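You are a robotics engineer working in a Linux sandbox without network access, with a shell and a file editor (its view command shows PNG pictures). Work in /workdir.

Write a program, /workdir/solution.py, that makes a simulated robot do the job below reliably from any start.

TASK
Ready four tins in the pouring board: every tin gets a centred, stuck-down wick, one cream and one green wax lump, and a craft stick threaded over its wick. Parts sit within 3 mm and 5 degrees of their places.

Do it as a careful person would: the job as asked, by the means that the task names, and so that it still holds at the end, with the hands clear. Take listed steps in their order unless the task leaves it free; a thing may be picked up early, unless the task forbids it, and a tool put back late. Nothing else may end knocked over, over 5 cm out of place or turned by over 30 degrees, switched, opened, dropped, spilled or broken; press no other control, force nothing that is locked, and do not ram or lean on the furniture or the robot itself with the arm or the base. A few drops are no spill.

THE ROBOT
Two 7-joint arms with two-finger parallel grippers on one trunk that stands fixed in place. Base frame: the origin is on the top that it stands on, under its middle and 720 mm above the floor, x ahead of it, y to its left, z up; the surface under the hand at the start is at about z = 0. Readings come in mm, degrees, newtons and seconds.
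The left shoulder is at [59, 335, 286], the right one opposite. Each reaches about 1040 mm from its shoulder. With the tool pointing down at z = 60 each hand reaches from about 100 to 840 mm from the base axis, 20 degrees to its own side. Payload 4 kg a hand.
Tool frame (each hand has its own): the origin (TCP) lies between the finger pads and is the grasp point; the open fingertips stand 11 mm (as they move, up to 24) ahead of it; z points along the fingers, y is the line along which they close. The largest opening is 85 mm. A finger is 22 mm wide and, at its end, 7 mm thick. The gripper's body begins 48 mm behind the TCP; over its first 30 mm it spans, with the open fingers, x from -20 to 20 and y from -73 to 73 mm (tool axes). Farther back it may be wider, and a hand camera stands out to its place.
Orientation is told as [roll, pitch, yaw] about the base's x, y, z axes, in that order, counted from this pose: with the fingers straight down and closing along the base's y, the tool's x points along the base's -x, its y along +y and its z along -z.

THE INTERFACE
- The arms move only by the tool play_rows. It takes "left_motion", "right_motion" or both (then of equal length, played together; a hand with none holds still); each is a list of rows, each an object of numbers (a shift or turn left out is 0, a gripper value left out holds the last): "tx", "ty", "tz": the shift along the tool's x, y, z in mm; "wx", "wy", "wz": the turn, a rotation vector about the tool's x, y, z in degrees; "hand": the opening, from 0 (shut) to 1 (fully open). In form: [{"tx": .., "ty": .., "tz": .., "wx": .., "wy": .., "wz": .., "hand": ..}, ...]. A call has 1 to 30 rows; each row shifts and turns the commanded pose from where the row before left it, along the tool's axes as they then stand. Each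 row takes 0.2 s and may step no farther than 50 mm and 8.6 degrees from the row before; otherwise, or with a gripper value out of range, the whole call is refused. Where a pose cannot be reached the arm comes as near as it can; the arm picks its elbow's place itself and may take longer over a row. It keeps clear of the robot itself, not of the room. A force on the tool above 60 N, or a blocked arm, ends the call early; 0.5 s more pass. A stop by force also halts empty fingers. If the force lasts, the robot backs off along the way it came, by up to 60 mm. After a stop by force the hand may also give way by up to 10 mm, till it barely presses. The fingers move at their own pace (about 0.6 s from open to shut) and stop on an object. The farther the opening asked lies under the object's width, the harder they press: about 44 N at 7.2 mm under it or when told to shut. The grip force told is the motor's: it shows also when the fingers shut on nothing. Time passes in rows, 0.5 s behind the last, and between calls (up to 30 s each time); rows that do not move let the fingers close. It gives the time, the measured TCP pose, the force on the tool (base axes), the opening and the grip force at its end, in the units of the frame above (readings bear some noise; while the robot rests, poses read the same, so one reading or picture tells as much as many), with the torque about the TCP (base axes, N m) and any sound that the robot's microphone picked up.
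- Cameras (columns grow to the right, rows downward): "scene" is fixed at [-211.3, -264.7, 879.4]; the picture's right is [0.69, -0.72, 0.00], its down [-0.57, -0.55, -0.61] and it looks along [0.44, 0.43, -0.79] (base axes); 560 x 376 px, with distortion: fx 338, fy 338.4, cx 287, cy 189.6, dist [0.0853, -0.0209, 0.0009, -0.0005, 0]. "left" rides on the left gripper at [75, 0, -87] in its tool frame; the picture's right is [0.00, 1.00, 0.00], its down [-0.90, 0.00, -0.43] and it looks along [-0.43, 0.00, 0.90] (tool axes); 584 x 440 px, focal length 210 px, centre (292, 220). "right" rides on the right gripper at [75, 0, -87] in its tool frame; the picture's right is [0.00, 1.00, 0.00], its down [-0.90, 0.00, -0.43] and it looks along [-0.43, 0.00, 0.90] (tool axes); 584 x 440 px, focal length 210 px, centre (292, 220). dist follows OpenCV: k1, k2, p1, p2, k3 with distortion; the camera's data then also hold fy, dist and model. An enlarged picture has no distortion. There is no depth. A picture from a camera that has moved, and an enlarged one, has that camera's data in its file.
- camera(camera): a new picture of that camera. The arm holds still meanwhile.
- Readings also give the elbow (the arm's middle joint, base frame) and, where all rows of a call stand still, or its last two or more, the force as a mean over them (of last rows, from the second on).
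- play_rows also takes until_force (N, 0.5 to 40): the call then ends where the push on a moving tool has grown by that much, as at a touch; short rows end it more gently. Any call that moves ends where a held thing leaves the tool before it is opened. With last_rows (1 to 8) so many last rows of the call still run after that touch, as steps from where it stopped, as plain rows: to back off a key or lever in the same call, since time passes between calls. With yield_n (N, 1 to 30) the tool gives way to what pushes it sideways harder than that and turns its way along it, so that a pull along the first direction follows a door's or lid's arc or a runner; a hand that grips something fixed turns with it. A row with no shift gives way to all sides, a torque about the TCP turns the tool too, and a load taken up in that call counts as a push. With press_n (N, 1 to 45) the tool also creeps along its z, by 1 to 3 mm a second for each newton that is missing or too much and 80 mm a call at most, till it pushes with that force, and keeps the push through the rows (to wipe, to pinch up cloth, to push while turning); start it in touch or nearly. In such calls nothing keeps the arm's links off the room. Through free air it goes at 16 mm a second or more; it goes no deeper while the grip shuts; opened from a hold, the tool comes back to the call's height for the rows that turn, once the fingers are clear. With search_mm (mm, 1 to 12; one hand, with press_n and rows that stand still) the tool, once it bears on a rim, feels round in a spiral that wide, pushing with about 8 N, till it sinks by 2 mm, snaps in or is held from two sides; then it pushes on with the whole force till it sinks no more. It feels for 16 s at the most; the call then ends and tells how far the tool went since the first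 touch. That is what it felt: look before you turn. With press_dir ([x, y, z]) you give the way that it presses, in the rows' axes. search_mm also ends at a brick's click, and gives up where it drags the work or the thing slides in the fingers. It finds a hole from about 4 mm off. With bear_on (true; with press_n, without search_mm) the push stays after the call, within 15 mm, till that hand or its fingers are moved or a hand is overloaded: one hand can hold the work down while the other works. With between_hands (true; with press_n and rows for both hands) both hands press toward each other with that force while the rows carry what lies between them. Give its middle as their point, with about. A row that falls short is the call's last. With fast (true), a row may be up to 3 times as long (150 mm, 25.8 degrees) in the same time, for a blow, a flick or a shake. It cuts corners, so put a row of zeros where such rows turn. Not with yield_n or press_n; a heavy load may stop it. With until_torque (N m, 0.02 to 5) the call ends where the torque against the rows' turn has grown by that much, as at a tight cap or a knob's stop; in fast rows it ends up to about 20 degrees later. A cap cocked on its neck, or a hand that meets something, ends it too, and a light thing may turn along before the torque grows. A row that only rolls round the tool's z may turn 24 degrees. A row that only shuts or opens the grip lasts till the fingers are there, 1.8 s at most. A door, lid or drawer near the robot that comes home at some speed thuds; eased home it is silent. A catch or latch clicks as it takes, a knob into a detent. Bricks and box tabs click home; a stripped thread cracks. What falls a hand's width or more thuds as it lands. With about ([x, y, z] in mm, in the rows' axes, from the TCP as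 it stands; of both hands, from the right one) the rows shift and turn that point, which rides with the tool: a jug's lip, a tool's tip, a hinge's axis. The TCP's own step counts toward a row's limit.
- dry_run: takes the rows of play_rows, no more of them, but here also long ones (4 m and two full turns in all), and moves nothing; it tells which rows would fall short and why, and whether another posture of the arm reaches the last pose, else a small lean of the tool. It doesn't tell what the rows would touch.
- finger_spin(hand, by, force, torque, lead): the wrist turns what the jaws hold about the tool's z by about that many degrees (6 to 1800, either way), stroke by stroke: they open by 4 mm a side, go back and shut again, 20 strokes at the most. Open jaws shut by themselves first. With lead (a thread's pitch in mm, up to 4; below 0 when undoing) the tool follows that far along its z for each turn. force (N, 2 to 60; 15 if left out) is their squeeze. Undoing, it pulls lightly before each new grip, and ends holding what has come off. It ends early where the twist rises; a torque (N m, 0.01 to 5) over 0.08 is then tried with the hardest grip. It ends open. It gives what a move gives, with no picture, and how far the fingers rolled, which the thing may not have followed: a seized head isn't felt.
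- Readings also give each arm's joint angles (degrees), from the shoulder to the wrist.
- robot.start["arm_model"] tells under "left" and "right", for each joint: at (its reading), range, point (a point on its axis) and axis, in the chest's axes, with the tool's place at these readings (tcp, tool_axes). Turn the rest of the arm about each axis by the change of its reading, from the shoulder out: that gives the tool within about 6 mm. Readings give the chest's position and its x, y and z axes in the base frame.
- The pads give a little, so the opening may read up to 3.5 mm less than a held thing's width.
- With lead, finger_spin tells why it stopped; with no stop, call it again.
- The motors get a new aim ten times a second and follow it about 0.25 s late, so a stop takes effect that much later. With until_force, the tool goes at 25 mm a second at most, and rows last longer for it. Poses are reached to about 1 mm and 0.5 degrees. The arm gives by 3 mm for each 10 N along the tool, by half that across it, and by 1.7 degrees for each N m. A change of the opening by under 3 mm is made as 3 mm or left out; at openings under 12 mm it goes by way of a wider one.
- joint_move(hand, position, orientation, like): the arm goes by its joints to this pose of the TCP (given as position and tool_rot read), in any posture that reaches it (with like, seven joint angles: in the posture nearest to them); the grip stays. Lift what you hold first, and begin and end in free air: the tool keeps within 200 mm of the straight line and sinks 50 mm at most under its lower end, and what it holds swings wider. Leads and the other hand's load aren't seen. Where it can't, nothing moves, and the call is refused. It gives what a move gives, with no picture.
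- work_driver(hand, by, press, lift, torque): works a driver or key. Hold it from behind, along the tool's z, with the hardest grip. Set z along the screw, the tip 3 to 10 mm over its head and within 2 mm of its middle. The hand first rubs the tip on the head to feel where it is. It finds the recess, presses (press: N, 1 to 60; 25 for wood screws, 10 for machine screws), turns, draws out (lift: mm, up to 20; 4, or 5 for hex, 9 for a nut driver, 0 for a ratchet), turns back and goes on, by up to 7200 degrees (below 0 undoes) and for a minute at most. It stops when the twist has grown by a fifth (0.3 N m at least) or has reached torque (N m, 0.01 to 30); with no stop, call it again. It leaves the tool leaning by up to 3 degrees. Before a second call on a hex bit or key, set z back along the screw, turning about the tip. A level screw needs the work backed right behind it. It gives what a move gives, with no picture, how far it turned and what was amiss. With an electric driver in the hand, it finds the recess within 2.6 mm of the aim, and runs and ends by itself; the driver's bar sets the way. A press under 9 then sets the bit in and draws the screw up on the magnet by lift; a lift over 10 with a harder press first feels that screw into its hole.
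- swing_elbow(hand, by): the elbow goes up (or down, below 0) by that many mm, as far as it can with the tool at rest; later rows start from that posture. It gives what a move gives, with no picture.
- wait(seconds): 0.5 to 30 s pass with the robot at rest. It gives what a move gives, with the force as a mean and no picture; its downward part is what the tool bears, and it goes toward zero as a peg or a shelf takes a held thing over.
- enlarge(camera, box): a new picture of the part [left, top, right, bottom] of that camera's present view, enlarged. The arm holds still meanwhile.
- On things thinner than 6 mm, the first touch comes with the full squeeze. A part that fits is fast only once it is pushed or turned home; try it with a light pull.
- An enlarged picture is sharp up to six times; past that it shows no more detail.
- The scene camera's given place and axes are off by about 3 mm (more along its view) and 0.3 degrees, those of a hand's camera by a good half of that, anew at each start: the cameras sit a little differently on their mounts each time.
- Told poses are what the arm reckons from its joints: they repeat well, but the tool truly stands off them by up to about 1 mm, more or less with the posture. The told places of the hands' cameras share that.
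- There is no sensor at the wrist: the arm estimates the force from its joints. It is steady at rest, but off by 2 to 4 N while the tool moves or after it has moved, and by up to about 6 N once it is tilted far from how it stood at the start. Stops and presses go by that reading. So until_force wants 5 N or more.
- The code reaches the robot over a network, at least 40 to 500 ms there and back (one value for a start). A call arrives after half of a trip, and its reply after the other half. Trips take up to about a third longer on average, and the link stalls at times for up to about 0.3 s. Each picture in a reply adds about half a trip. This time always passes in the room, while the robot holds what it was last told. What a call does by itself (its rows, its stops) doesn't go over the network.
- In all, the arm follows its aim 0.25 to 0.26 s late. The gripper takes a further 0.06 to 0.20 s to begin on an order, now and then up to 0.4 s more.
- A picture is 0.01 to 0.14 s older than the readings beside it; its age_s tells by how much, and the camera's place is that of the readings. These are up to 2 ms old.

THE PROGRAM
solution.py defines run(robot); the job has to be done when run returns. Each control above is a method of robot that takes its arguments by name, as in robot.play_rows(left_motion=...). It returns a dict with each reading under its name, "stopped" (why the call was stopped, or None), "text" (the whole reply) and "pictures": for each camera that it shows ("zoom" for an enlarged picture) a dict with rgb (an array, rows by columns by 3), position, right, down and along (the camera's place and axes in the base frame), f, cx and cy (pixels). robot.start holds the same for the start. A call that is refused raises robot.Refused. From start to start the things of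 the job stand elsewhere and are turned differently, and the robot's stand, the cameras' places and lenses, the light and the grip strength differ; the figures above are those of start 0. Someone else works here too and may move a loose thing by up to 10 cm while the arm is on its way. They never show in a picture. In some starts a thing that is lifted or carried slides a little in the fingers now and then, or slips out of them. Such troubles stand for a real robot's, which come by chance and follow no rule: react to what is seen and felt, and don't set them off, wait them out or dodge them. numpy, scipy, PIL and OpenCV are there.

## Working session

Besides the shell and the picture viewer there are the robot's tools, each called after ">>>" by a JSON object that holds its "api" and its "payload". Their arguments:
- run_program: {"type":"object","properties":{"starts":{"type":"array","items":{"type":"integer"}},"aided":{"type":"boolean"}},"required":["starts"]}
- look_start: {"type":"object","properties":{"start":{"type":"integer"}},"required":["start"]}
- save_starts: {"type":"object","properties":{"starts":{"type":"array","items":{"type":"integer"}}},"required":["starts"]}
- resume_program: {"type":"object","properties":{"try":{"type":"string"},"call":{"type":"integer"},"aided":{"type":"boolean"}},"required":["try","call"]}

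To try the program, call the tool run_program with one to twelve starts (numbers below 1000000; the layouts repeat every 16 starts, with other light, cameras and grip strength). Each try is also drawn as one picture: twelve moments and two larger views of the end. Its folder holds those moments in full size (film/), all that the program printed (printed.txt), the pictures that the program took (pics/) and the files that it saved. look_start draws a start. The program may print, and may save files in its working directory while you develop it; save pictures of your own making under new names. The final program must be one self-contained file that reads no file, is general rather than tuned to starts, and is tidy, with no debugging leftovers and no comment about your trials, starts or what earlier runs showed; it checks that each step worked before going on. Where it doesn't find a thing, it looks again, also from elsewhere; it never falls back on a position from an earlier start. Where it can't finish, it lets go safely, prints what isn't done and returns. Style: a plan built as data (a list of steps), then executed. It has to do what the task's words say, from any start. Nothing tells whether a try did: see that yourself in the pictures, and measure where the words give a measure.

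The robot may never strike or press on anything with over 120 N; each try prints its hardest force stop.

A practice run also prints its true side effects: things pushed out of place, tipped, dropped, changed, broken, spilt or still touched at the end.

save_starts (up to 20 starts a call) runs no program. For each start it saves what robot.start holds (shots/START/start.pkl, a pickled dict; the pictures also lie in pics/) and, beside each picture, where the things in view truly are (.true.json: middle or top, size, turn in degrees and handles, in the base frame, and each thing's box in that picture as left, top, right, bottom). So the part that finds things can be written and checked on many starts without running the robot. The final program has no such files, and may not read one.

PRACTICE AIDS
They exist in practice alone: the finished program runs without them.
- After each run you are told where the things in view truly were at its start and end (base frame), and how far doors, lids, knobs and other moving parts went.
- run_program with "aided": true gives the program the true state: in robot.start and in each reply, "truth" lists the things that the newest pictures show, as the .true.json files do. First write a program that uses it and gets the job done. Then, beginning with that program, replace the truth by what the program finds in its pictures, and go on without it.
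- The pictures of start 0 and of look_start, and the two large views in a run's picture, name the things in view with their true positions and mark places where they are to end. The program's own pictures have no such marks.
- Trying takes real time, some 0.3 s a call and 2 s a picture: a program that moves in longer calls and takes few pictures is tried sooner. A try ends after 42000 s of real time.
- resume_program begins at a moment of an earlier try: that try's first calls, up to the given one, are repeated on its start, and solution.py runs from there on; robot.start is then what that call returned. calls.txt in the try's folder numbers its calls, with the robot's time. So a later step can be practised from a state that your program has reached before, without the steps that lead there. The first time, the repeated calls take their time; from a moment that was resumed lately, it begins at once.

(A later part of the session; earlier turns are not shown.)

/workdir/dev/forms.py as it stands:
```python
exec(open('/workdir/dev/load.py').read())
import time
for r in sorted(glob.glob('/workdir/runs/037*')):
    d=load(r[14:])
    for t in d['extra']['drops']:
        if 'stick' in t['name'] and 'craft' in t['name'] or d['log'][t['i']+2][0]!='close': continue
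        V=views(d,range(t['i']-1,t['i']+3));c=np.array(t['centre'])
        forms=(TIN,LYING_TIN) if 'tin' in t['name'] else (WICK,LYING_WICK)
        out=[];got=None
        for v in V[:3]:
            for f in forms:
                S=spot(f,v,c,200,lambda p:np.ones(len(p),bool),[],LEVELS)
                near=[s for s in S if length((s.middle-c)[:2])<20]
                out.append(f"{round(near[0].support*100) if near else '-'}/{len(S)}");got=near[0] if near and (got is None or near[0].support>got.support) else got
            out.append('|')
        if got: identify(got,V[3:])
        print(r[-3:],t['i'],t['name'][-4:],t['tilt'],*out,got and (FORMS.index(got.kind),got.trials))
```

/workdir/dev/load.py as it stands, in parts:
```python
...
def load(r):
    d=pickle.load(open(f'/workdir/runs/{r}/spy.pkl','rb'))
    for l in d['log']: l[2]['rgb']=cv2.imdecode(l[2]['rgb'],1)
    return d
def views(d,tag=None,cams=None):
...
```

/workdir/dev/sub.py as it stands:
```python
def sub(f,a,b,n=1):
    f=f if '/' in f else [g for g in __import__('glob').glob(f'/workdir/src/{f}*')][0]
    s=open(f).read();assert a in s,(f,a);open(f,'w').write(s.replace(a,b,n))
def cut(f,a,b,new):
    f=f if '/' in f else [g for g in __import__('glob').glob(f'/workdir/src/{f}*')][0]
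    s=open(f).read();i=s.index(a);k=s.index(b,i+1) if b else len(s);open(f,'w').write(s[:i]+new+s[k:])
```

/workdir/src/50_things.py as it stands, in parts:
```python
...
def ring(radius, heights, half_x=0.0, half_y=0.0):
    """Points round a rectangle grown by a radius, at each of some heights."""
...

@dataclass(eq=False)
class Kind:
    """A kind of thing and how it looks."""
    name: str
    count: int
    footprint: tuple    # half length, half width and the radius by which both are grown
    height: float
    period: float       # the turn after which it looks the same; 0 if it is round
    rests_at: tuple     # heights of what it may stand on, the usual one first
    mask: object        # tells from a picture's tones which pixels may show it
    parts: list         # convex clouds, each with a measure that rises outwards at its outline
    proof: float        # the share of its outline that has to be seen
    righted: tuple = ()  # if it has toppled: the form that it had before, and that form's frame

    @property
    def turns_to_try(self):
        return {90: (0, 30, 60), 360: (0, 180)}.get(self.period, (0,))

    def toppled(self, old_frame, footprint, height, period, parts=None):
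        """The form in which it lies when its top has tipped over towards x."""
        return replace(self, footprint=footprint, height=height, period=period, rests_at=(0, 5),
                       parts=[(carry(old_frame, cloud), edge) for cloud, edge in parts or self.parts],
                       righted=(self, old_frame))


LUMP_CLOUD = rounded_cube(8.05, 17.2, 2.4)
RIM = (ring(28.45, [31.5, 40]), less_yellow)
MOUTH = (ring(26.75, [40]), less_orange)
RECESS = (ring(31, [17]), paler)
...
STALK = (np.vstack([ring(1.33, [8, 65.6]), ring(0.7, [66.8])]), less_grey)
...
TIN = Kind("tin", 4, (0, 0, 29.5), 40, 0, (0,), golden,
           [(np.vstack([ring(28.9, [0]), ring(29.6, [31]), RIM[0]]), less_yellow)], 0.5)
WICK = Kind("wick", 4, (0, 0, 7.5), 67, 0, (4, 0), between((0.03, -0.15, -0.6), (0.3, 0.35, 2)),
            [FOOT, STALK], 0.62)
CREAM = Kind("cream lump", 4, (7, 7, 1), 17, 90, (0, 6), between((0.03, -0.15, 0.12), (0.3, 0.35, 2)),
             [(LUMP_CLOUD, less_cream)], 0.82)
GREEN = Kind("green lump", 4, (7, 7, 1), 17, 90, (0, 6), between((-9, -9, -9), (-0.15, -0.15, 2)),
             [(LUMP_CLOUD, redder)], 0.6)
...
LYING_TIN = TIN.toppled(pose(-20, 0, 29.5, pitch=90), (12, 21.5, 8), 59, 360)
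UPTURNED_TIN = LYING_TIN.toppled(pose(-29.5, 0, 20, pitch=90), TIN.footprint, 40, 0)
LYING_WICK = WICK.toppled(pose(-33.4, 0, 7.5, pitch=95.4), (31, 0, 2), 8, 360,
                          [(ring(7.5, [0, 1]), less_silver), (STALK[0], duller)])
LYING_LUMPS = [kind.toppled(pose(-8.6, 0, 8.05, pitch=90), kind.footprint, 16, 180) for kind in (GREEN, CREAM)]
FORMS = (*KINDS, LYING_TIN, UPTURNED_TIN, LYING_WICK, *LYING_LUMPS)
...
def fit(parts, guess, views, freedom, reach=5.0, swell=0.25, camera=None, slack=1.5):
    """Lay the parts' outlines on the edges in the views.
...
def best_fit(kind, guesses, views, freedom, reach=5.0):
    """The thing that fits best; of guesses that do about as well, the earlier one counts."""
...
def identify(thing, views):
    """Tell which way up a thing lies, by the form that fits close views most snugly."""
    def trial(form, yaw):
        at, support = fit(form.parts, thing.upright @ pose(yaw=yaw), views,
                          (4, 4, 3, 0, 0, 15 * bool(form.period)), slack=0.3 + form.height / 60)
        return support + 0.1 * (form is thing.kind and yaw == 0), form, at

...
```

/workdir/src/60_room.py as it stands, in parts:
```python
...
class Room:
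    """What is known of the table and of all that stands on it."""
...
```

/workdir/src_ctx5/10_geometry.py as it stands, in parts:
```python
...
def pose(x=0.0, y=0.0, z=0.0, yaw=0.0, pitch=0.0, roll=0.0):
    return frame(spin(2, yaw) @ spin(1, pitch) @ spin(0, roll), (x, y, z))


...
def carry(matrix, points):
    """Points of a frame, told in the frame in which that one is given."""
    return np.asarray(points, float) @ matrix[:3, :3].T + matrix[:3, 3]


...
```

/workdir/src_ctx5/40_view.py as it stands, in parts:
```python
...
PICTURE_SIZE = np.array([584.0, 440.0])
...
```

View /workdir/pics/m.png

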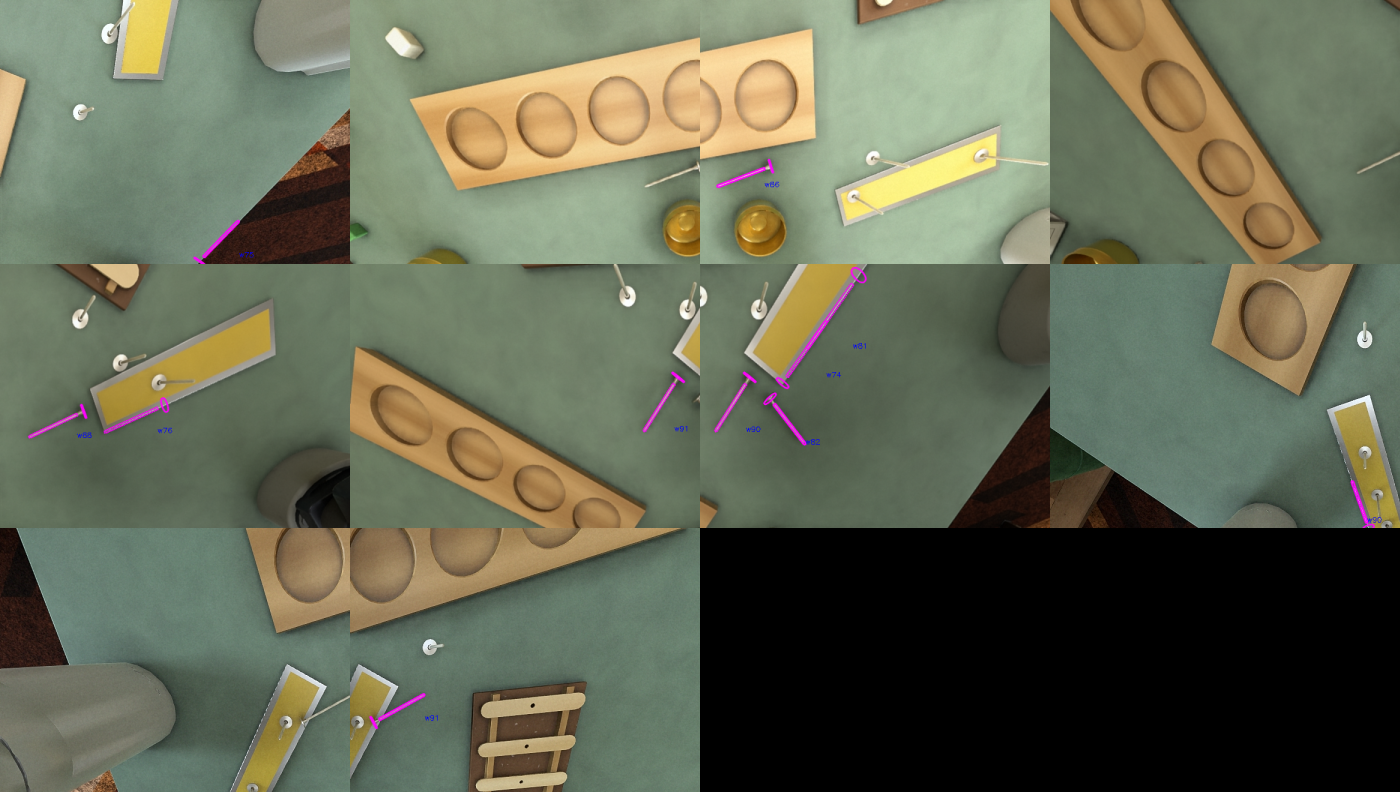

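```bash
cd /workdir && cat > /tmp/e.py <<'E'
exec(open('dev/sub.py').read())
cut('50','    righted: tuple = ()','''

    @property
    def turns_to_try''','''    tells: tuple = ()   # further parts, that tell it from its other forms
    righted: tuple = ()  # of a toppled form: the form that it had before, and that one's frame''')
cut('50','    def toppled(','''

LUMP_CLOUD''','''    def toppled(self, old_frame, footprint, height, period, tells=()):
        """The form in which it lies when its top has tipped over towards x."""
        return replace(self, footprint=footprint, height=height, period=period, rests_at=(0, 5),
                       parts=[(carry(old_frame, cloud), change) for cloud, change in self.parts],
                       tells=tells, righted=(self, old_frame))
''')
sub('50','less_yellow)], 0.5)','less_yellow)], 0.5, (MOUTH,))')
sub('50','TIN.footprint, 40, 0)','TIN.footprint, 40, 0,\n                                 [(MOUTH[0], more_orange)])')
cut('50','LYING_WICK = ','LYING_LUMPS','''LYING_WICK = replace(WICK, mask=thin_and_pale, proof=0.77,
                     parts=[(ring(7.5, [0, 1]), less_silver), (STALK[0], duller)]
                     ).toppled(pose(-33.4, 0, 7.5, pitch=95.4), (31, 0, 2), 8, 360)
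''')
sub('50','''fit(form.parts, thing.upright @ pose(yaw=yaw), views,
                          (4, 4, 3, 0, 0, 15 * bool(form.period)), slack=0.3 + form.height / 60)''','''fit([*form.parts, *form.tells], thing.upright @ pose(yaw=yaw), views,
                          (4, 4, 3, 0, 0, 15 * bool(form.period)), slack=0.6)''')
E
python3 /tmp/e.py; python3 dev/forms.py | grep ' tin' | sed -E 's/\[([0-9]+), .* ([0-9]+)\]/\1 \2/' | awk '{print $1,$2,$4,$(NF-2),$(NF-1),$NF}' | tr '\n' ';'
cat > dev/asp.py <<'E'
exec(open('/workdir/dev/load.py').read())
for r in sorted(sum((glob.glob(f'/workdir/runs/{a}*') for a in sys.argv[1:]),[])):
    r=r[14:];d=load(r);out=[]
    I=[i for i,l in enumerate(d['log']) if 'lump' in l[0] and l[2]['f']>1000 and d['log'][i-1][2]['f']<220]
    for i in I:
        v,w=views(d,[i,i+1])
        K=CREAM if 'cream' in v.tag else GREEN
        ray=v.pose[:3,:3]@np.r_[(PICTURE_SIZE/2-v.centre)/v.focal,1];p=v.pose[:3,3]-ray*(v.pose[2,3]-9)/ray[2]
        t=best_fit(K,[pose(*p[:2],0,y) for y in (0,30,60)],[v],(4,4,4,0,0,20))
        if t.support>.7:
            a=replace(t);identify(a,[v]);b=replace(t);identify(b,[v,w])
            out.append(f'{K.name[0]}{a.trials[0]-max(a.trials[1:])},{b.trials[0]-max(b.trials[1:])}'+'!'*(a.kind is not K)+'!'*(b.kind is not K))
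    print(r,*out)
E
echo; python3 dev/asp.py 034_start89 034_start9 036
```

```text
Traceback (most recent call last):
  File "/workdir/dev/forms.py", line 1, in <module>
    exec(open('/workdir/dev/load.py').read())
    ~~~~^^^^^^^^^^^^^^^^^^^^^^^^^^^^^^^^^^^^^
  File "<string>", line 4, in <module>
  File "/workdir/src/70_job.py", line 57, in <module>
    HANDLING[form] = HANDLING[form.righted[0]]._replace(grips=[], makeshifts=righting_grips(*hold))
                     ~~~~~~~~^^^^^^^^^^^^^^^^^
KeyError: Kind(name='wick', count=4, footprint=(0, 0, 7.5), height=67, period=0, rests_at=(4, 0), mask=<function thin_and_pale at 0x7fc24eac7240>, parts=[(array([[ 7.49286166,  0.32714541,  0.        ],
       [ 7.43583646,  0.97894644,  0.        ],
       [ 7.32222005,  1.6232971 ,  0.        ],
       [ 7.15287713,  2.2552935 ,  0.        ],
       [ 6.92909649,  2.87012574,  0.        ],
       [ 6.65258125,  3.4631146 ,  0.        ],
       [ 6.32543584,  4.02974706,  0.        ],
       [ 5.95015005,  4.56571072,  0.        ],
       [ 5.52958003,  5.06692656,  0.        ],
       [ 5.06692656,  5.52958003,  0.        ],
       [ 4.56571072,  5.95015005,  0.        ],
       [ 4.02974706,  6.32543584,  0.        ],
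       [ 3.4631146 ,  6.65258125,  0.        ],
       [ 2.87012574,  6.92909649,  0.        ],
       [ 2.2552935 ,  7.15287713,  0.        ],
       [ 1.6232971 ,  7.32222005,  0.        ],
       [ 0.97894644,  7.43583646,  0.        ],
       [ 0.32714541,  7.49286166,  0.        ],
       [-0.32714541,  7.49286166,  0.        ],
       [-0.97894644,  7.43583646,  0.        ],
       [-1.6232971 ,  7.32222005,  0.        ],
       [-2.2552935 ,  7.15287713,  0.        ],
       [-2.87012574,  6.92909649,  0.        ],
       [-3.4631146 ,  6.65258125,  0.        ],
       [-4.02974706,  6.32543584,  0.        ],
       [-4.56571072,  5.95015005,  0.        ],
       [-5.06692656,  5.52958003,  0.        ],
       [-5.52958003,  5.06692656,  0.        ],
       [-5.95015005,  4.56571072,  0.        ],
       [-6.32543584,  4.02974706,  0.        ],
       [-6.65258125,  3.4631146 ,  0.        ],
       [-6.92909649,  2.87012574,  0.        ],
       [-7.15287713,  2.2552935 ,  0.        ],
       [-7.32222005,  1.6232971 ,  0.        ],
       [-7.43583646,  0.97894644,  0.        ],
       [-7.49286166,  0.32714541,  0.        ],
       [-7.49286166, -0.32714541,  0.        ],
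       [-7.43583646, -0.97894644,  0.        ],
       [-7.32222005, -1.6232971 ,  0.        ],
       [-7.15287713, -2.2552935 ,  0.        ],
       [-6.92909649, -2.87012574,  0.        ],
       [-6.65258125, -3.4631146 ,  0.        ],
       [-6.32543584, -4.02974706,  0.        ],
       [-5.95015005, -4.56571072,  0.        ],
       [-5.52958003, -5.06692656,  0.        ],
       [-5.06692656, -5.52958003,  0.        ],
       [-4.56571072, -5.95015005,  0.        ],
       [-4.02974706, -6.32543584,  0.        ],
       [-3.4631146 , -6.65258125,  0.        ],
       [-2.87012574, -6.92909649,  0.        ],
       [-2.2552935 , -7.15287713,  0.        ],
       [-1.6232971 , -7.32222005,  0.        ],
       [-0.97894644, -7.43583646,  0.        ],
       [-0.32714541, -7.49286166,  0.        ],
       [ 0.32714541, -7.49286166,  0.        ],
       [ 0.97894644, -7.43583646,  0.        ],
       [ 1.6232971 , -7.32222005,  0.        ],
       [ 2.2552935 , -7.15287713,  0.        ],
       [ 2.87012574, -6.92909649,  0.        ],
       [ 3.4631146 , -6.65258125,  0.        ],
       [ 4.02974706, -6.32543584,  0.        ],
       [ 4.56571072, -5.95015005,  0.        ],
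       [ 5.06692656, -5.52958003,  0.        ],
       [ 5.52958003, -5.06692656,  0.        ],
       [ 5.95015005, -4.56571072,  0.        ],
       [ 6.32543584, -4.02974706,  0.        ],
       [ 6.65258125, -3.4631146 ,  0.        ],
       [ 6.92909649, -2.87012574,  0.        ],
       [ 7.15287713, -2.2552935 ,  0.        ],
       [ 7.32222005, -1.6232971 ,  0.        ],
       [ 7.43583646, -0.97894644,  0.        ],
       [ 7.49286166, -0.32714541,  0.        ],
       [ 7.49286166,  0.32714541,  1.        ],
       [ 7.43583646,  0.97894644,  1.        ],
       [ 7.32222005,  1.6232971 ,  1.        ],
       [ 7.15287713,  2.2552935 ,  1.        ],
       [ 6.92909649,  2.87012574,  1.        ],
       [ 6.65258125,  3.4631146 ,  1.        ],
       [ 6.32543584,  4.02974706,  1.        ],
       [ 5.95015005,  4.56571072,  1.        ],
       [ 5.52958003,  5.06692656,  1.        ],
       [ 5.06692656,  5.52958003,  1.        ],
       [ 4.56571072,  5.95015005,  1.        ],
       [ 4.02974706,  6.32543584,  1.        ],
       [ 3.4631146 ,  6.65258125,  1.        ],
       [ 2.87012574,  6.92909649,  1.        ],
       [ 2.2552935 ,  7.15287713,  1.        ],
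       [ 1.6232971 ,  7.32222005,  1.        ],
       [ 0.97894644,  7.43583646,  1.        ],
       [ 0.32714541,  7.49286166,  1.        ],
       [-0.32714541,  7.49286166,  1.        ],
       [-0.97894644,  7.43583646,  1.        ],
       [-1.6232971 ,  7.32222005,  1.        ],
       [-2.2552935 ,  7.15287713,  1.        ],
       [-2.87012574,  6.92909649,  1.        ],
       [-3.4631146 ,  6.65258125,  1.        ],
       [-4.02974706,  6.32543584,  1.        ],
       [-4.56571072,  5.95015005,  1.        ],
       [-5.06692656,  5.52958003,  1.        ],
       [-5.52958003,  5.06692656,  1.        ],
       [-5.95015005,  4.56571072,  1.        ],
       [-6.32543584,  4.02974706,  1.        ],
       [-6.65258125,  3.4631146 ,  1.        ],
       [-6.92909649,  2.87012574,  1.        ],
       [-7.15287713,  2.2552935 ,  1.        ],
       [-7.32222005,  1.6232971 ,  1.        ],
       [-7.43583646,  0.97894644,  1.        ],
       [-7.49286166,  0.32714541,  1.        ],
       [-7.49286166, -0.32714541,  1.        ],
       [-7.43583646, -0.97894644,  1.        ],
       [-7.32222005, -1.6232971 ,  1.        ],
       [-7.15287713, -2.2552935 ,  1.        ],
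       [-6.92909649, -2.87012574,  1.        ],
       [-6.65258125, -3.4631146 ,  1.        ],
       [-6.32543584, -4.02974706,  1.        ],
       [-5.95015005, -4.56571072,  1.        ],
       [-5.52958003, -5.06692656,  1.        ],
       [-5.06692656, -5.52958003,  1.        ],
       [-4.56571072, -5.95015005,  1.        ],
       [-4.02974706, -6.32543584,  1.        ],
       [-3.4631146 , -6.65258125,  1.        ],
       [-2.87012574, -6.92909649,  1.        ],
       [-2.2552935 , -7.15287713,  1.        ],
       [-1.6232971 , -7.32222005,  1.        ],
       [-0.97894644, -7.43583646,  1.        ],
       [-0.32714541, -7.49286166,  1.        ],
       [ 0.32714541, -7.49286166,  1.        ],
       [ 0.97894644, -7.43583646,  1.        ],
       [ 1.6232971 , -7.32222005,  1.        ],
       [ 2.2552935 , -7.15287713,  1.        ],
       [ 2.87012574, -6.92909649,  1.        ],
       [ 3.4631146 , -6.65258125,  1.        ],
       [ 4.02974706, -6.32543584,  1.        ],
       [ 4.56571072, -5.95015005,  1.        ],
       [ 5.06692656, -5.52958003,  1.        ],
       [ 5.52958003, -5.06692656,  1.        ],
       [ 5.95015005, -4.56571072,  1.        ],
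       [ 6.32543584, -4.02974706,  1.        ],
       [ 6.65258125, -3.4631146 ,  1.        ],
       [ 6.92909649, -2.87012574,  1.        ],
       [ 7.15287713, -2.2552935 ,  1.        ],
       [ 7.32222005, -1.6232971 ,  1.        ],
       [ 7.43583646, -0.97894644,  1.        ],
       [ 7.49286166, -0.32714541,  1.        ]]), <function less_silver at 0x7fc24eac6c00>), (array([[ 1.32873413e+00,  5.80137852e-02,  8.00000000e+00],
       [ 1.31862167e+00,  1.73599836e-01,  8.00000000e+00],
       [ 1.29847369e+00,  2.87864687e-01,  8.00000000e+00],
       [ 1.26844354e+00,  3.99938713e-01,  8.00000000e+00],
       [ 1.22875978e+00,  5.08968965e-01,  8.00000000e+00],
       [ 1.17972441e+00,  6.14125656e-01,  8.00000000e+00],
       [ 1.12171062e+00,  7.14608479e-01,  8.00000000e+00],
       [ 1.05515994e+00,  8.09652701e-01,  8.00000000e+00],
       [ 9.80578858e-01,  8.98534976e-01,  8.00000000e+00],
       [ 8.98534976e-01,  9.80578858e-01,  8.00000000e+00],
       [ 8.09652701e-01,  1.05515994e+00,  8.00000000e+00],
       [ 7.14608479e-01,  1.12171062e+00,  8.00000000e+00],
       [ 6.14125656e-01,  1.17972441e+00,  8.00000000e+00],
       [ 5.08968965e-01,  1.22875978e+00,  8.00000000e+00],
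       [ 3.99938713e-01,  1.26844354e+00,  8.00000000e+00],
       [ 2.87864687e-01,  1.29847369e+00,  8.00000000e+00],
       [ 1.73599836e-01,  1.31862167e+00,  8.00000000e+00],
       [ 5.80137852e-02,  1.32873413e+00,  8.00000000e+00],
       [-5.80137852e-02,  1.32873413e+00,  8.00000000e+00],
       [-1.73599836e-01,  1.31862167e+00,  8.00000000e+00],
       [-2.87864687e-01,  1.29847369e+00,  8.00000000e+00],
       [-3.99938713e-01,  1.26844354e+00,  8.00000000e+00],
       [-5.08968965e-01,  1.22875978e+00,  8.00000000e+00],
       [-6.14125656e-01,  1.17972441e+00,  8.00000000e+00],
       [-7.14608479e-01,  1.12171062e+00,  8.00000000e+00],
       [-8.09652701e-01,  1.05515994e+00,  8.00000000e+00],
       [-8.98534976e-01,  9.80578858e-01,  8.00000000e+00],
       [-9.80578858e-01,  8.98534976e-01,  8.00000000e+00],
       [-1.05515994e+00,  8.09652701e-01,  8.00000000e+00],
       [-1.12171062e+00,  7.14608479e-01,  8.00000000e+00],
       [-1.17972441e+00,  6.14125656e-01,  8.00000000e+00],
       [-1.22875978e+00,  5.08968965e-01,  8.00000000e+00],
       [-1.26844354e+00,  3.99938713e-01,  8.00000000e+00],
       [-1.29847369e+00,  2.87864687e-01,  8.00000000e+00],
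       [-1.31862167e+00,  1.73599836e-01,  8.00000000e+00],
       [-1.32873413e+00,  5.80137852e-02,  8.00000000e+00],
       [-1.32873413e+00, -5.80137852e-02,  8.00000000e+00],
       [-1.31862167e+00, -1.73599836e-01,  8.00000000e+00],
       [-1.29847369e+00, -2.87864687e-01,  8.00000000e+00],
       [-1.26844354e+00, -3.99938713e-01,  8.00000000e+00],
       [-1.22875978e+00, -5.08968965e-01,  8.00000000e+00],
       [-1.17972441e+00, -6.14125656e-01,  8.00000000e+00],
       [-1.12171062e+00, -7.14608479e-01,  8.00000000e+00],
       [-1.05515994e+00, -8.09652701e-01,  8.00000000e+00],
       [-9.80578858e-01, -8.98534976e-01,  8.00000000e+00],
       [-8.98534976e-01, -9.80578858e-01,  8.00000000e+00],
       [-8.09652701e-01, -1.05515994e+00,  8.00000000e+00],
       [-7.14608479e-01, -1.12171062e+00,  8.00000000e+00],
       [-6.14125656e-01, -1.17972441e+00,  8.00000000e+00],
       [-5.08968965e-01, -1.22875978e+00,  8.00000000e+00],
       [-3.99938713e-01, -1.26844354e+00,  8.00000000e+00],
       [-2.87864687e-01, -1.29847369e+00,  8.00000000e+00],
       [-1.73599836e-01, -1.31862167e+00,  8.00000000e+00],
       [-5.80137852e-02, -1.32873413e+00,  8.00000000e+00],
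       [ 5.80137852e-02, -1.32873413e+00,  8.00000000e+00],
       [ 1.73599836e-01, -1.31862167e+00,  8.00000000e+00],
       [ 2.87864687e-01, -1.29847369e+00,  8.00000000e+00],
       [ 3.99938713e-01, -1.26844354e+00,  8.00000000e+00],
       [ 5.08968965e-01, -1.22875978e+00,  8.00000000e+00],
       [ 6.14125656e-01, -1.17972441e+00,  8.00000000e+00],
       [ 7.14608479e-01, -1.12171062e+00,  8.00000000e+00],
       [ 8.09652701e-01, -1.05515994e+00,  8.00000000e+00],
       [ 8.98534976e-01, -9.80578858e-01,  8.00000000e+00],
       [ 9.80578858e-01, -8.98534976e-01,  8.00000000e+00],
       [ 1.05515994e+00, -8.09652701e-01,  8.00000000e+00],
       [ 1.12171062e+00, -7.14608479e-01,  8.00000000e+00],
       [ 1.17972441e+00, -6.14125656e-01,  8.00000000e+00],
       [ 1.22875978e+00, -5.08968965e-01,  8.00000000e+00],
       [ 1.26844354e+00, -3.99938713e-01,  8.00000000e+00],
       [ 1.29847369e+00, -2.87864687e-01,  8.00000000e+00],
       [ 1.31862167e+00, -1.73599836e-01,  8.00000000e+00],
       [ 1.32873413e+00, -5.80137852e-02,  8.00000000e+00],
       [ 1.32873413e+00,  5.80137852e-02,  6.56000000e+01],
       [ 1.31862167e+00,  1.73599836e-01,  6.56000000e+01],
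       [ 1.29847369e+00,  2.87864687e-01,  6.56000000e+01],
       [ 1.26844354e+00,  3.99938713e-01,  6.56000000e+01],
       [ 1.22875978e+00,  5.08968965e-01,  6.56000000e+01],
       [ 1.17972441e+00,  6.14125656e-01,  6.56000000e+01],
       [ 1.12171062e+00,  7.14608479e-01,  6.56000000e+01],
       [ 1.05515994e+00,  8.09652701e-01,  6.56000000e+01],
       [ 9.80578858e-01,  8.98534976e-01,  6.56000000e+01],
       [ 8.98534976e-01,  9.80578858e-01,  6.56000000e+01],
       [ 8.09652701e-01,  1.05515994e+00,  6.56000000e+01],
       [ 7.14608479e-01,  1.12171062e+00,  6.56000000e+01],
       [ 6.14125656e-01,  1.17972441e+00,  6.56000000e+01],
       [ 5.08968965e-01,  1.22875978e+00,  6.56000000e+01],
       [ 3.99938713e-01,  1.26844354e+00,  6.56000000e+01],
       [ 2.87864687e-01,  1.29847369e+00,  6.56000000e+01],
       [ 1.73599836e-01,  1.31862167e+00,  6.56000000e+01],
       [ 5.80137852e-02,  1.32873413e+00,  6.56000000e+01],
       [-5.80137852e-02,  1.32873413e+00,  6.56000000e+01],
       [-1.73599836e-01,  1.31862167e+00,  6.56000000e+01],
       [-2.87864687e-01,  1.29847369e+00,  6.56000000e+01],
       [-3.99938713e-01,  1.26844354e+00,  6.56000000e+01],
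       [-5.08968965e-01,  1.22875978e+00,  6.56000000e+01],
       [-6.14125656e-01,  1.17972441e+00,  6.56000000e+01],
       [-7.14608479e-01,  1.12171062e+00,  6.56000000e+01],
       [-8.09652701e-01,  1.05515994e+00,  6.56000000e+01],
       [-8.98534976e-01,  9.80578858e-01,  6.56000000e+01],
       [-9.80578858e-01,  8.98534976e-01,  6.56000000e+01],
       [-1.05515994e+00,  8.09652701e-01,  6.56000000e+01],
       [-1.12171062e+00,  7.14608479e-01,  6.56000000e+01],
       [-1.17972441e+00,  6.14125656e-01,  6.56000000e+01],
       [-1.22875978e+00,  5.08968965e-01,  6.56000000e+01],
       [-1.26844354e+00,  3.99938713e-01,  6.56000000e+01],
       [-1.29847369e+00,  2.87864687e-01,  6.56000000e+01],
       [-1.31862167e+00,  1.73599836e-01,  6.56000000e+01],
       [-1.32873413e+00,  5.80137852e-02,  6.56000000e+01],
       [-1.32873413e+00, -5.80137852e-02,  6.56000000e+01],
       [-1.31862167e+00, -1.73599836e-01,  6.56000000e+01],
       [-1.29847369e+00, -2.87864687e-01,  6.56000000e+01],
       [-1.26844354e+00, -3.99938713e-01,  6.56000000e+01],
       [-1.22875978e+00, -5.08968965e-01,  6.56000000e+01],
       [-1.17972441e+00, -6.14125656e-01,  6.56000000e+01],
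       [-1.12171062e+00, -7.14608479e-01,  6.56000000e+01],
       [-1.05515994e+00, -8.09652701e-01,  6.56000000e+01],
       [-9.80578858e-01, -8.98534976e-01,  6.56000000e+01],
       [-8.98534976e-01, -9.80578858e-01,  6.56000000e+01],
       [-8.09652701e-01, -1.05515994e+00,  6.56000000e+01],
       [-7.14608479e-01, -1.12171062e+00,  6.56000000e+01],
       [-6.14125656e-01, -1.17972441e+00,  6.56000000e+01],
       [-5.08968965e-01, -1.22875978e+00,  6.56000000e+01],
       [-3.99938713e-01, -1.26844354e+00,  6.56000000e+01],
       [-2.87864687e-01, -1.29847369e+00,  6.56000000e+01],
       [-1.73599836e-01, -1.31862167e+00,  6.56000000e+01],
< truncated lines 277-480 >
... 1.        ],
       [-7.32222005,  1.6232971 ,  1.        ],
       [-7.43583646,  0.97894644,  1.        ],
       [-7.49286166,  0.32714541,  1.        ],
       [-7.49286166, -0.32714541,  1.        ],
       [-7.43583646, -0.97894644,  1.        ],
       [-7.32222005, -1.6232971 ,  1.        ],
       [-7.15287713, -2.2552935 ,  1.        ],
       [-6.92909649, -2.87012574,  1.        ],
       [-6.65258125, -3.4631146 ,  1.        ],
       [-6.32543584, -4.02974706,  1.        ],
       [-5.95015005, -4.56571072,  1.        ],
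       [-5.52958003, -5.06692656,  1.        ],
       [-5.06692656, -5.52958003,  1.        ],
       [-4.56571072, -5.95015005,  1.        ],
       [-4.02974706, -6.32543584,  1.        ],
       [-3.4631146 , -6.65258125,  1.        ],
       [-2.87012574, -6.92909649,  1.        ],
       [-2.2552935 , -7.15287713,  1.        ],
       [-1.6232971 , -7.32222005,  1.        ],
       [-0.97894644, -7.43583646,  1.        ],
       [-0.32714541, -7.49286166,  1.        ],
       [ 0.32714541, -7.49286166,  1.        ],
       [ 0.97894644, -7.43583646,  1.        ],
       [ 1.6232971 , -7.32222005,  1.        ],
       [ 2.2552935 , -7.15287713,  1.        ],
       [ 2.87012574, -6.92909649,  1.        ],
       [ 3.4631146 , -6.65258125,  1.        ],
       [ 4.02974706, -6.32543584,  1.        ],
       [ 4.56571072, -5.95015005,  1.        ],
       [ 5.06692656, -5.52958003,  1.        ],
       [ 5.52958003, -5.06692656,  1.        ],
       [ 5.95015005, -4.56571072,  1.        ],
       [ 6.32543584, -4.02974706,  1.        ],
       [ 6.65258125, -3.4631146 ,  1.        ],
       [ 6.92909649, -2.87012574,  1.        ],
       [ 7.15287713, -2.2552935 ,  1.        ],
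       [ 7.32222005, -1.6232971 ,  1.        ],
       [ 7.43583646, -0.97894644,  1.        ],
       [ 7.49286166, -0.32714541,  1.        ]]), <function less_silver at 0x7fc317ba6c00>), (array([[ 1.32873413e+00,  5.80137852e-02,  8.00000000e+00],
       [ 1.31862167e+00,  1.73599836e-01,  8.00000000e+00],
       [ 1.29847369e+00,  2.87864687e-01,  8.00000000e+00],
       [ 1.26844354e+00,  3.99938713e-01,  8.00000000e+00],
       [ 1.22875978e+00,  5.08968965e-01,  8.00000000e+00],
       [ 1.17972441e+00,  6.14125656e-01,  8.00000000e+00],
       [ 1.12171062e+00,  7.14608479e-01,  8.00000000e+00],
       [ 1.05515994e+00,  8.09652701e-01,  8.00000000e+00],
       [ 9.80578858e-01,  8.98534976e-01,  8.00000000e+00],
       [ 8.98534976e-01,  9.80578858e-01,  8.00000000e+00],
       [ 8.09652701e-01,  1.05515994e+00,  8.00000000e+00],
       [ 7.14608479e-01,  1.12171062e+00,  8.00000000e+00],
       [ 6.14125656e-01,  1.17972441e+00,  8.00000000e+00],
       [ 5.08968965e-01,  1.22875978e+00,  8.00000000e+00],
       [ 3.99938713e-01,  1.26844354e+00,  8.00000000e+00],
       [ 2.87864687e-01,  1.29847369e+00,  8.00000000e+00],
       [ 1.73599836e-01,  1.31862167e+00,  8.00000000e+00],
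       [ 5.80137852e-02,  1.32873413e+00,  8.00000000e+00],
       [-5.80137852e-02,  1.32873413e+00,  8.00000000e+00],
       [-1.73599836e-01,  1.31862167e+00,  8.00000000e+00],
       [-2.87864687e-01,  1.29847369e+00,  8.00000000e+00],
       [-3.99938713e-01,  1.26844354e+00,  8.00000000e+00],
       [-5.08968965e-01,  1.22875978e+00,  8.00000000e+00],
       [-6.14125656e-01,  1.17972441e+00,  8.00000000e+00],
       [-7.14608479e-01,  1.12171062e+00,  8.00000000e+00],
       [-8.09652701e-01,  1.05515994e+00,  8.00000000e+00],
       [-8.98534976e-01,  9.80578858e-01,  8.00000000e+00],
       [-9.80578858e-01,  8.98534976e-01,  8.00000000e+00],
       [-1.05515994e+00,  8.09652701e-01,  8.00000000e+00],
       [-1.12171062e+00,  7.14608479e-01,  8.00000000e+00],
       [-1.17972441e+00,  6.14125656e-01,  8.00000000e+00],
       [-1.22875978e+00,  5.08968965e-01,  8.00000000e+00],
       [-1.26844354e+00,  3.99938713e-01,  8.00000000e+00],
       [-1.29847369e+00,  2.87864687e-01,  8.00000000e+00],
       [-1.31862167e+00,  1.73599836e-01,  8.00000000e+00],
       [-1.32873413e+00,  5.80137852e-02,  8.00000000e+00],
       [-1.32873413e+00, -5.80137852e-02,  8.00000000e+00],
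       [-1.31862167e+00, -1.73599836e-01,  8.00000000e+00],
       [-1.29847369e+00, -2.87864687e-01,  8.00000000e+00],
       [-1.26844354e+00, -3.99938713e-01,  8.00000000e+00],
       [-1.22875978e+00, -5.08968965e-01,  8.00000000e+00],
       [-1.17972441e+00, -6.14125656e-01,  8.00000000e+00],
       [-1.12171062e+00, -7.14608479e-01,  8.00000000e+00],
       [-1.05515994e+00, -8.09652701e-01,  8.00000000e+00],
       [-9.80578858e-01, -8.98534976e-01,  8.00000000e+00],
       [-8.98534976e-01, -9.80578858e-01,  8.00000000e+00],
       [-8.09652701e-01, -1.05515994e+00,  8.00000000e+00],
       [-7.14608479e-01, -1.12171062e+00,  8.00000000e+00],
       [-6.14125656e-01, -1.17972441e+00,  8.00000000e+00],
       [-5.08968965e-01, -1.22875978e+00,  8.00000000e+00],
       [-3.99938713e-01, -1.26844354e+00,  8.00000000e+00],
       [-2.87864687e-01, -1.29847369e+00,  8.00000000e+00],
       [-1.73599836e-01, -1.31862167e+00,  8.00000000e+00],
       [-5.80137852e-02, -1.32873413e+00,  8.00000000e+00],
       [ 5.80137852e-02, -1.32873413e+00,  8.00000000e+00],
       [ 1.73599836e-01, -1.31862167e+00,  8.00000000e+00],
       [ 2.87864687e-01, -1.29847369e+00,  8.00000000e+00],
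       [ 3.99938713e-01, -1.26844354e+00,  8.00000000e+00],
       [ 5.08968965e-01, -1.22875978e+00,  8.00000000e+00],
       [ 6.14125656e-01, -1.17972441e+00,  8.00000000e+00],
       [ 7.14608479e-01, -1.12171062e+00,  8.00000000e+00],
       [ 8.09652701e-01, -1.05515994e+00,  8.00000000e+00],
       [ 8.98534976e-01, -9.80578858e-01,  8.00000000e+00],
       [ 9.80578858e-01, -8.98534976e-01,  8.00000000e+00],
       [ 1.05515994e+00, -8.09652701e-01,  8.00000000e+00],
       [ 1.12171062e+00, -7.14608479e-01,  8.00000000e+00],
       [ 1.17972441e+00, -6.14125656e-01,  8.00000000e+00],
       [ 1.22875978e+00, -5.08968965e-01,  8.00000000e+00],
       [ 1.26844354e+00, -3.99938713e-01,  8.00000000e+00],
       [ 1.29847369e+00, -2.87864687e-01,  8.00000000e+00],
       [ 1.31862167e+00, -1.73599836e-01,  8.00000000e+00],
       [ 1.32873413e+00, -5.80137852e-02,  8.00000000e+00],
       [ 1.32873413e+00,  5.80137852e-02,  6.56000000e+01],
       [ 1.31862167e+00,  1.73599836e-01,  6.56000000e+01],
       [ 1.29847369e+00,  2.87864687e-01,  6.56000000e+01],
       [ 1.26844354e+00,  3.99938713e-01,  6.56000000e+01],
       [ 1.22875978e+00,  5.08968965e-01,  6.56000000e+01],
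       [ 1.17972441e+00,  6.14125656e-01,  6.56000000e+01],
       [ 1.12171062e+00,  7.14608479e-01,  6.56000000e+01],
       [ 1.05515994e+00,  8.09652701e-01,  6.56000000e+01],
       [ 9.80578858e-01,  8.98534976e-01,  6.56000000e+01],
       [ 8.98534976e-01,  9.80578858e-01,  6.56000000e+01],
       [ 8.09652701e-01,  1.05515994e+00,  6.56000000e+01],
       [ 7.14608479e-01,  1.12171062e+00,  6.56000000e+01],
       [ 6.14125656e-01,  1.17972441e+00,  6.56000000e+01],
       [ 5.08968965e-01,  1.22875978e+00,  6.56000000e+01],
       [ 3.99938713e-01,  1.26844354e+00,  6.56000000e+01],
       [ 2.87864687e-01,  1.29847369e+00,  6.56000000e+01],
       [ 1.73599836e-01,  1.31862167e+00,  6.56000000e+01],
       [ 5.80137852e-02,  1.32873413e+00,  6.56000000e+01],
       [-5.80137852e-02,  1.32873413e+00,  6.56000000e+01],
       [-1.73599836e-01,  1.31862167e+00,  6.56000000e+01],
       [-2.87864687e-01,  1.29847369e+00,  6.56000000e+01],
       [-3.99938713e-01,  1.26844354e+00,  6.56000000e+01],
       [-5.08968965e-01,  1.22875978e+00,  6.56000000e+01],
       [-6.14125656e-01,  1.17972441e+00,  6.56000000e+01],
       [-7.14608479e-01,  1.12171062e+00,  6.56000000e+01],
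       [-8.09652701e-01,  1.05515994e+00,  6.56000000e+01],
       [-8.98534976e-01,  9.80578858e-01,  6.56000000e+01],
       [-9.80578858e-01,  8.98534976e-01,  6.56000000e+01],
       [-1.05515994e+00,  8.09652701e-01,  6.56000000e+01],
       [-1.12171062e+00,  7.14608479e-01,  6.56000000e+01],
       [-1.17972441e+00,  6.14125656e-01,  6.56000000e+01],
       [-1.22875978e+00,  5.08968965e-01,  6.56000000e+01],
       [-1.26844354e+00,  3.99938713e-01,  6.56000000e+01],
       [-1.29847369e+00,  2.87864687e-01,  6.56000000e+01],
       [-1.31862167e+00,  1.73599836e-01,  6.56000000e+01],
       [-1.32873413e+00,  5.80137852e-02,  6.56000000e+01],
       [-1.32873413e+00, -5.80137852e-02,  6.56000000e+01],
       [-1.31862167e+00, -1.73599836e-01,  6.56000000e+01],
       [-1.29847369e+00, -2.87864687e-01,  6.56000000e+01],
       [-1.26844354e+00, -3.99938713e-01,  6.56000000e+01],
       [-1.22875978e+00, -5.08968965e-01,  6.56000000e+01],
       [-1.17972441e+00, -6.14125656e-01,  6.56000000e+01],
       [-1.12171062e+00, -7.14608479e-01,  6.56000000e+01],
       [-1.05515994e+00, -8.09652701e-01,  6.56000000e+01],
       [-9.80578858e-01, -8.98534976e-01,  6.56000000e+01],
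       [-8.98534976e-01, -9.80578858e-01,  6.56000000e+01],
       [-8.09652701e-01, -1.05515994e+00,  6.56000000e+01],
       [-7.14608479e-01, -1.12171062e+00,  6.56000000e+01],
       [-6.14125656e-01, -1.17972441e+00,  6.56000000e+01],
       [-5.08968965e-01, -1.22875978e+00,  6.56000000e+01],
       [-3.99938713e-01, -1.26844354e+00,  6.56000000e+01],
       [-2.87864687e-01, -1.29847369e+00,  6.56000000e+01],
       [-1.73599836e-01, -1.31862167e+00,  6.56000000e+01],
       [-5.80137852e-02, -1.32873413e+00,  6.56000000e+01],
       [ 5.80137852e-02, -1.32873413e+00,  6.56000000e+01],
       [ 1.73599836e-01, -1.31862167e+00,  6.56000000e+01],
       [ 2.87864687e-01, -1.29847369e+00,  6.56000000e+01],
       [ 3.99938713e-01, -1.26844354e+00,  6.56000000e+01],
       [ 5.08968965e-01, -1.22875978e+00,  6.56000000e+01],
       [ 6.14125656e-01, -1.17972441e+00,  6.56000000e+01],
       [ 7.14608479e-01, -1.12171062e+00,  6.56000000e+01],
       [ 8.09652701e-01, -1.05515994e+00,  6.56000000e+01],
       [ 8.98534976e-01, -9.80578858e-01,  6.56000000e+01],
       [ 9.80578858e-01, -8.98534976e-01,  6.56000000e+01],
       [ 1.05515994e+00, -8.09652701e-01,  6.56000000e+01],
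       [ 1.12171062e+00, -7.14608479e-01,  6.56000000e+01],
       [ 1.17972441e+00, -6.14125656e-01,  6.56000000e+01],
       [ 1.22875978e+00, -5.08968965e-01,  6.56000000e+01],
       [ 1.26844354e+00, -3.99938713e-01,  6.56000000e+01],
       [ 1.29847369e+00, -2.87864687e-01,  6.56000000e+01],
       [ 1.31862167e+00, -1.73599836e-01,  6.56000000e+01],
       [ 1.32873413e+00, -5.80137852e-02,  6.56000000e+01],
       [ 6.99333755e-01,  3.05335712e-02,  6.68000000e+01],
       [ 6.94011403e-01,  9.13683346e-02,  6.68000000e+01],
       [ 6.83407205e-01,  1.51507730e-01,  6.68000000e+01],
       [ 6.67601866e-01,  2.10494060e-01,  6.68000000e+01],
       [ 6.46715673e-01,  2.67878403e-01,  6.68000000e+01],
       [ 6.20907583e-01,  3.23224029e-01,  6.68000000e+01],
       [ 5.90374012e-01,  3.76109726e-01,  6.68000000e+01],
       [ 5.55347338e-01,  4.26133000e-01,  6.68000000e+01],
       [ 5.16094136e-01,  4.72913145e-01,  6.68000000e+01],
       [ 4.72913145e-01,  5.16094136e-01,  6.68000000e+01],
       [ 4.26133000e-01,  5.55347338e-01,  6.68000000e+01],
       [ 3.76109726e-01,  5.90374012e-01,  6.68000000e+01],
       [ 3.23224029e-01,  6.20907583e-01,  6.68000000e+01],
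       [ 2.67878403e-01,  6.46715673e-01,  6.68000000e+01],
       [ 2.10494060e-01,  6.67601866e-01,  6.68000000e+01],
       [ 1.51507730e-01,  6.83407205e-01,  6.68000000e+01],
       [ 9.13683346e-02,  6.94011403e-01,  6.68000000e+01],
       [ 3.05335712e-02,  6.99333755e-01,  6.68000000e+01],
       [-3.05335712e-02,  6.99333755e-01,  6.68000000e+01],
       [-9.13683346e-02,  6.94011403e-01,  6.68000000e+01],
       [-1.51507730e-01,  6.83407205e-01,  6.68000000e+01],
       [-2.10494060e-01,  6.67601866e-01,  6.68000000e+01],
       [-2.67878403e-01,  6.46715673e-01,  6.68000000e+01],
       [-3.23224029e-01,  6.20907583e-01,  6.68000000e+01],
       [-3.76109726e-01,  5.90374012e-01,  6.68000000e+01],
       [-4.26133000e-01,  5.55347338e-01,  6.68000000e+01],
       [-4.72913145e-01,  5.16094136e-01,  6.68000000e+01],
       [-5.16094136e-01,  4.72913145e-01,  6.68000000e+01],
       [-5.55347338e-01,  4.26133000e-01,  6.68000000e+01],
       [-5.90374012e-01,  3.76109726e-01,  6.68000000e+01],
       [-6.20907583e-01,  3.23224029e-01,  6.68000000e+01],
       [-6.46715673e-01,  2.67878403e-01,  6.68000000e+01],
       [-6.67601866e-01,  2.10494060e-01,  6.68000000e+01],
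       [-6.83407205e-01,  1.51507730e-01,  6.68000000e+01],
       [-6.94011403e-01,  9.13683346e-02,  6.68000000e+01],
       [-6.99333755e-01,  3.05335712e-02,  6.68000000e+01],
       [-6.99333755e-01, -3.05335712e-02,  6.68000000e+01],
       [-6.94011403e-01, -9.13683346e-02,  6.68000000e+01],
       [-6.83407205e-01, -1.51507730e-01,  6.68000000e+01],
       [-6.67601866e-01, -2.10494060e-01,  6.68000000e+01],
       [-6.46715673e-01, -2.67878403e-01,  6.68000000e+01],
       [-6.20907583e-01, -3.23224029e-01,  6.68000000e+01],
       [-5.90374012e-01, -3.76109726e-01,  6.68000000e+01],
       [-5.55347338e-01, -4.26133000e-01,  6.68000000e+01],
       [-5.16094136e-01, -4.72913145e-01,  6.68000000e+01],
       [-4.72913145e-01, -5.16094136e-01,  6.68000000e+01],
       [-4.26133000e-01, -5.55347338e-01,  6.68000000e+01],
       [-3.76109726e-01, -5.90374012e-01,  6.68000000e+01],
       [-3.23224029e-01, -6.20907583e-01,  6.68000000e+01],
       [-2.67878403e-01, -6.46715673e-01,  6.68000000e+01],
       [-2.10494060e-01, -6.67601866e-01,  6.68000000e+01],
       [-1.51507730e-01, -6.83407205e-01,  6.68000000e+01],
       [-9.13683346e-02, -6.94011403e-01,  6.68000000e+01],
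       [-3.05335712e-02, -6.99333755e-01,  6.68000000e+01],
       [ 3.05335712e-02, -6.99333755e-01,  6.68000000e+01],
       [ 9.13683346e-02, -6.94011403e-01,  6.68000000e+01],
       [ 1.51507730e-01, -6.83407205e-01,  6.68000000e+01],
       [ 2.10494060e-01, -6.67601866e-01,  6.68000000e+01],
       [ 2.67878403e-01, -6.46715673e-01,  6.68000000e+01],
       [ 3.23224029e-01, -6.20907583e-01,  6.68000000e+01],
       [ 3.76109726e-01, -5.90374012e-01,  6.68000000e+01],
       [ 4.26133000e-01, -5.55347338e-01,  6.68000000e+01],
       [ 4.72913145e-01, -5.16094136e-01,  6.68000000e+01],
       [ 5.16094136e-01, -4.72913145e-01,  6.68000000e+01],
       [ 5.55347338e-01, -4.26133000e-01,  6.68000000e+01],
       [ 5.90374012e-01, -3.76109726e-01,  6.68000000e+01],
       [ 6.20907583e-01, -3.23224029e-01,  6.68000000e+01],
       [ 6.46715673e-01, -2.67878403e-01,  6.68000000e+01],
       [ 6.67601866e-01, -2.10494060e-01,  6.68000000e+01],
       [ 6.83407205e-01, -1.51507730e-01,  6.68000000e+01],
       [ 6.94011403e-01, -9.13683346e-02,  6.68000000e+01],
       [ 6.99333755e-01, -3.05335712e-02,  6.68000000e+01]]), <function duller at 0x7fc317ba6fc0>)], proof=0.77, tells=(), righted=())
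```

```bash
cd /workdir && sed -i 's/@dataclass(eq=False)/@dataclass(eq=False, repr=False)/' src/50_things.py && cat > /tmp/e.py <<'E'
exec(open('dev/sub.py').read())
cut('50','    def toppled(','''

LUMP_CLOUD''','''    def toppled(self, old_frame, footprint, height, period, parts=None, tells=(), **looks):
        """The form in which it lies when its top has tipped over towards x."""
        return replace(self, footprint=footprint, height=height, period=period, rests_at=(0, 5),
                       parts=[(carry(old_frame, cloud), change) for cloud, change in parts or self.parts],
                       tells=tells, righted=(self, old_frame), **looks)
''')
cut('50','LYING_WICK = ','LYING_LUMPS','''LYING_WICK = WICK.toppled(pose(-33.4, 0, 7.5, pitch=95.4), (31, 0, 2), 8, 360,
                          [(ring(7.5, [0, 1]), less_silver), (STALK[0], duller)], mask=thin_and_pale, proof=0.77)
''')
sub('50','[(MOUTH[0], more_orange)])','tells=[(MOUTH[0], more_orange)])')
E
python3 /tmp/e.py; python3 dev/forms.py 2>&1| grep ' tin' | sed -E 's/\[([0-9]+), .* ([0-9]+)\]/\1 \2/' | awk '{print $1,$2,$4,$(NF-2),$(NF-1),$NF}' | tr '\n' ';' | cut -c1-1000
echo; python3 dev/asp.py 034_start89 034_start9 036 2>&1 | tail -20 | cut -c1-200
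```

```text
102 93 0 (0, 83 42);102 101 172 -/0 | None;102 114 0 (0, 88 36);104 120 0 (0, 91 40);104 133 180 (0, 41 52);104 141 180 (0, 60 46);109 90 0 (0, 86 41);109 103 90 (5, 4 5);109 111 0 (0, 82 35);t97 97 180 (0, 55 39);t97 120 0 (0, 91 31);t97 133 180 (0, 60 46);

034_start89 c36,24 c37,28 c38,26 c37,26 g37,24 g-21,-9!! g38,27 g39,26 g39,33
034_start90 c36,29 c37,32 c37,38 c37,31 g35,23 g40,29 g36,18 g35,22 g37,31
034_start91 c37,37 c8,10 c37,21 c36,23 c8,8 c8,13 c7,9 c36,34 g36,26 g39,35 g39,24
034_start92 c36,21 c37,37 c37,25 c37,20
034_start93 c37,25 c36,22 c36,22 c36,21 c37,21 c36,18 g35,26 g37,24 g38,25 g37,37
034_start94 c37,24 c37,24 c37,31 c34,42 c37,29 g38,33 g38,31 g37,25 g37,24
034_start95 c37,33 c37,10 c38,23 c32,11 c36,22 c34,9 c36,35 g35,19 g38,30 g40,34 g36,37
036_start100 c38,27 c35,19 c37,19 c38,30 g38,24 g40,33 g34,24 g38,29 g19,22
036_start80 c36,37 c36,24 c37,39 c37,37 g39,33 g39,35 g7,8 g6,8 g35,20 g37,31 g36,15
036_start82 c37,25 c37,24 c36,24 c38,26 g39,32 g26,23 g40,36
036_start85 c36,25 c38,20 c35,44 c37,21 c10,45 c36,20 g37,33 g39,29 g37,23 g37,15 g38,20
036_start87 c37,24 c37,23 c38,21 c36,38 g36,34 g37,34 g40,33 g38,35
036_start91 c38,37 c7,8 c8,11 c53,25 c39,18 c39,36 c40,26 c38,10 g40,31 g38,35 g39,35 g40,27
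036_start92 c36,20 c37,24 c38,22 c33,25 c32,24 c39,40 c32,22 c34,28 c48,48 c32,32 g37,26 g39,32 g38,34
036_start99 c37,19 c37,24 c37,20 c38,24 c36,21 g39,21 g37,18 g37,33 g37,22 g38,23
```

```bash
cd /workdir && cat > /tmp/a.py <<'E'
exec(open('/workdir/dev/load.py').read())
for r in sorted(glob.glob('/workdir/runs/037*')):
    d=load(r[14:])
    for t in d['extra']['drops']:
        if 'tin' not in t['name'] or t['tilt']!=180: continue
        V=views(d,range(t['i'],t['i']+3));c=np.array(t['centre']);v=V[2];o=[]
        for rr,m in ((29,less_yellow),(26.5,more_orange)):
            at,s=fit([(ring(rr,[40]),m)],pose(*c[:2]),[v],(4,4,30,0,0,0),2,swell=0)
            o+=[round(rr*(v.pose[2,3]-40)/(v.pose[2,3]-40-at[2,3]),2),round(s,2)]
        print(*o)
E
python3 /tmp/a.py 2>&1 | tail | cut -c1-200
```

```text
29.3 0.9 27.7 0.9
29.25 0.95 27.68 0.69
28.97 0.92 27.37 0.92
29.16 1.0 27.6 0.74
```

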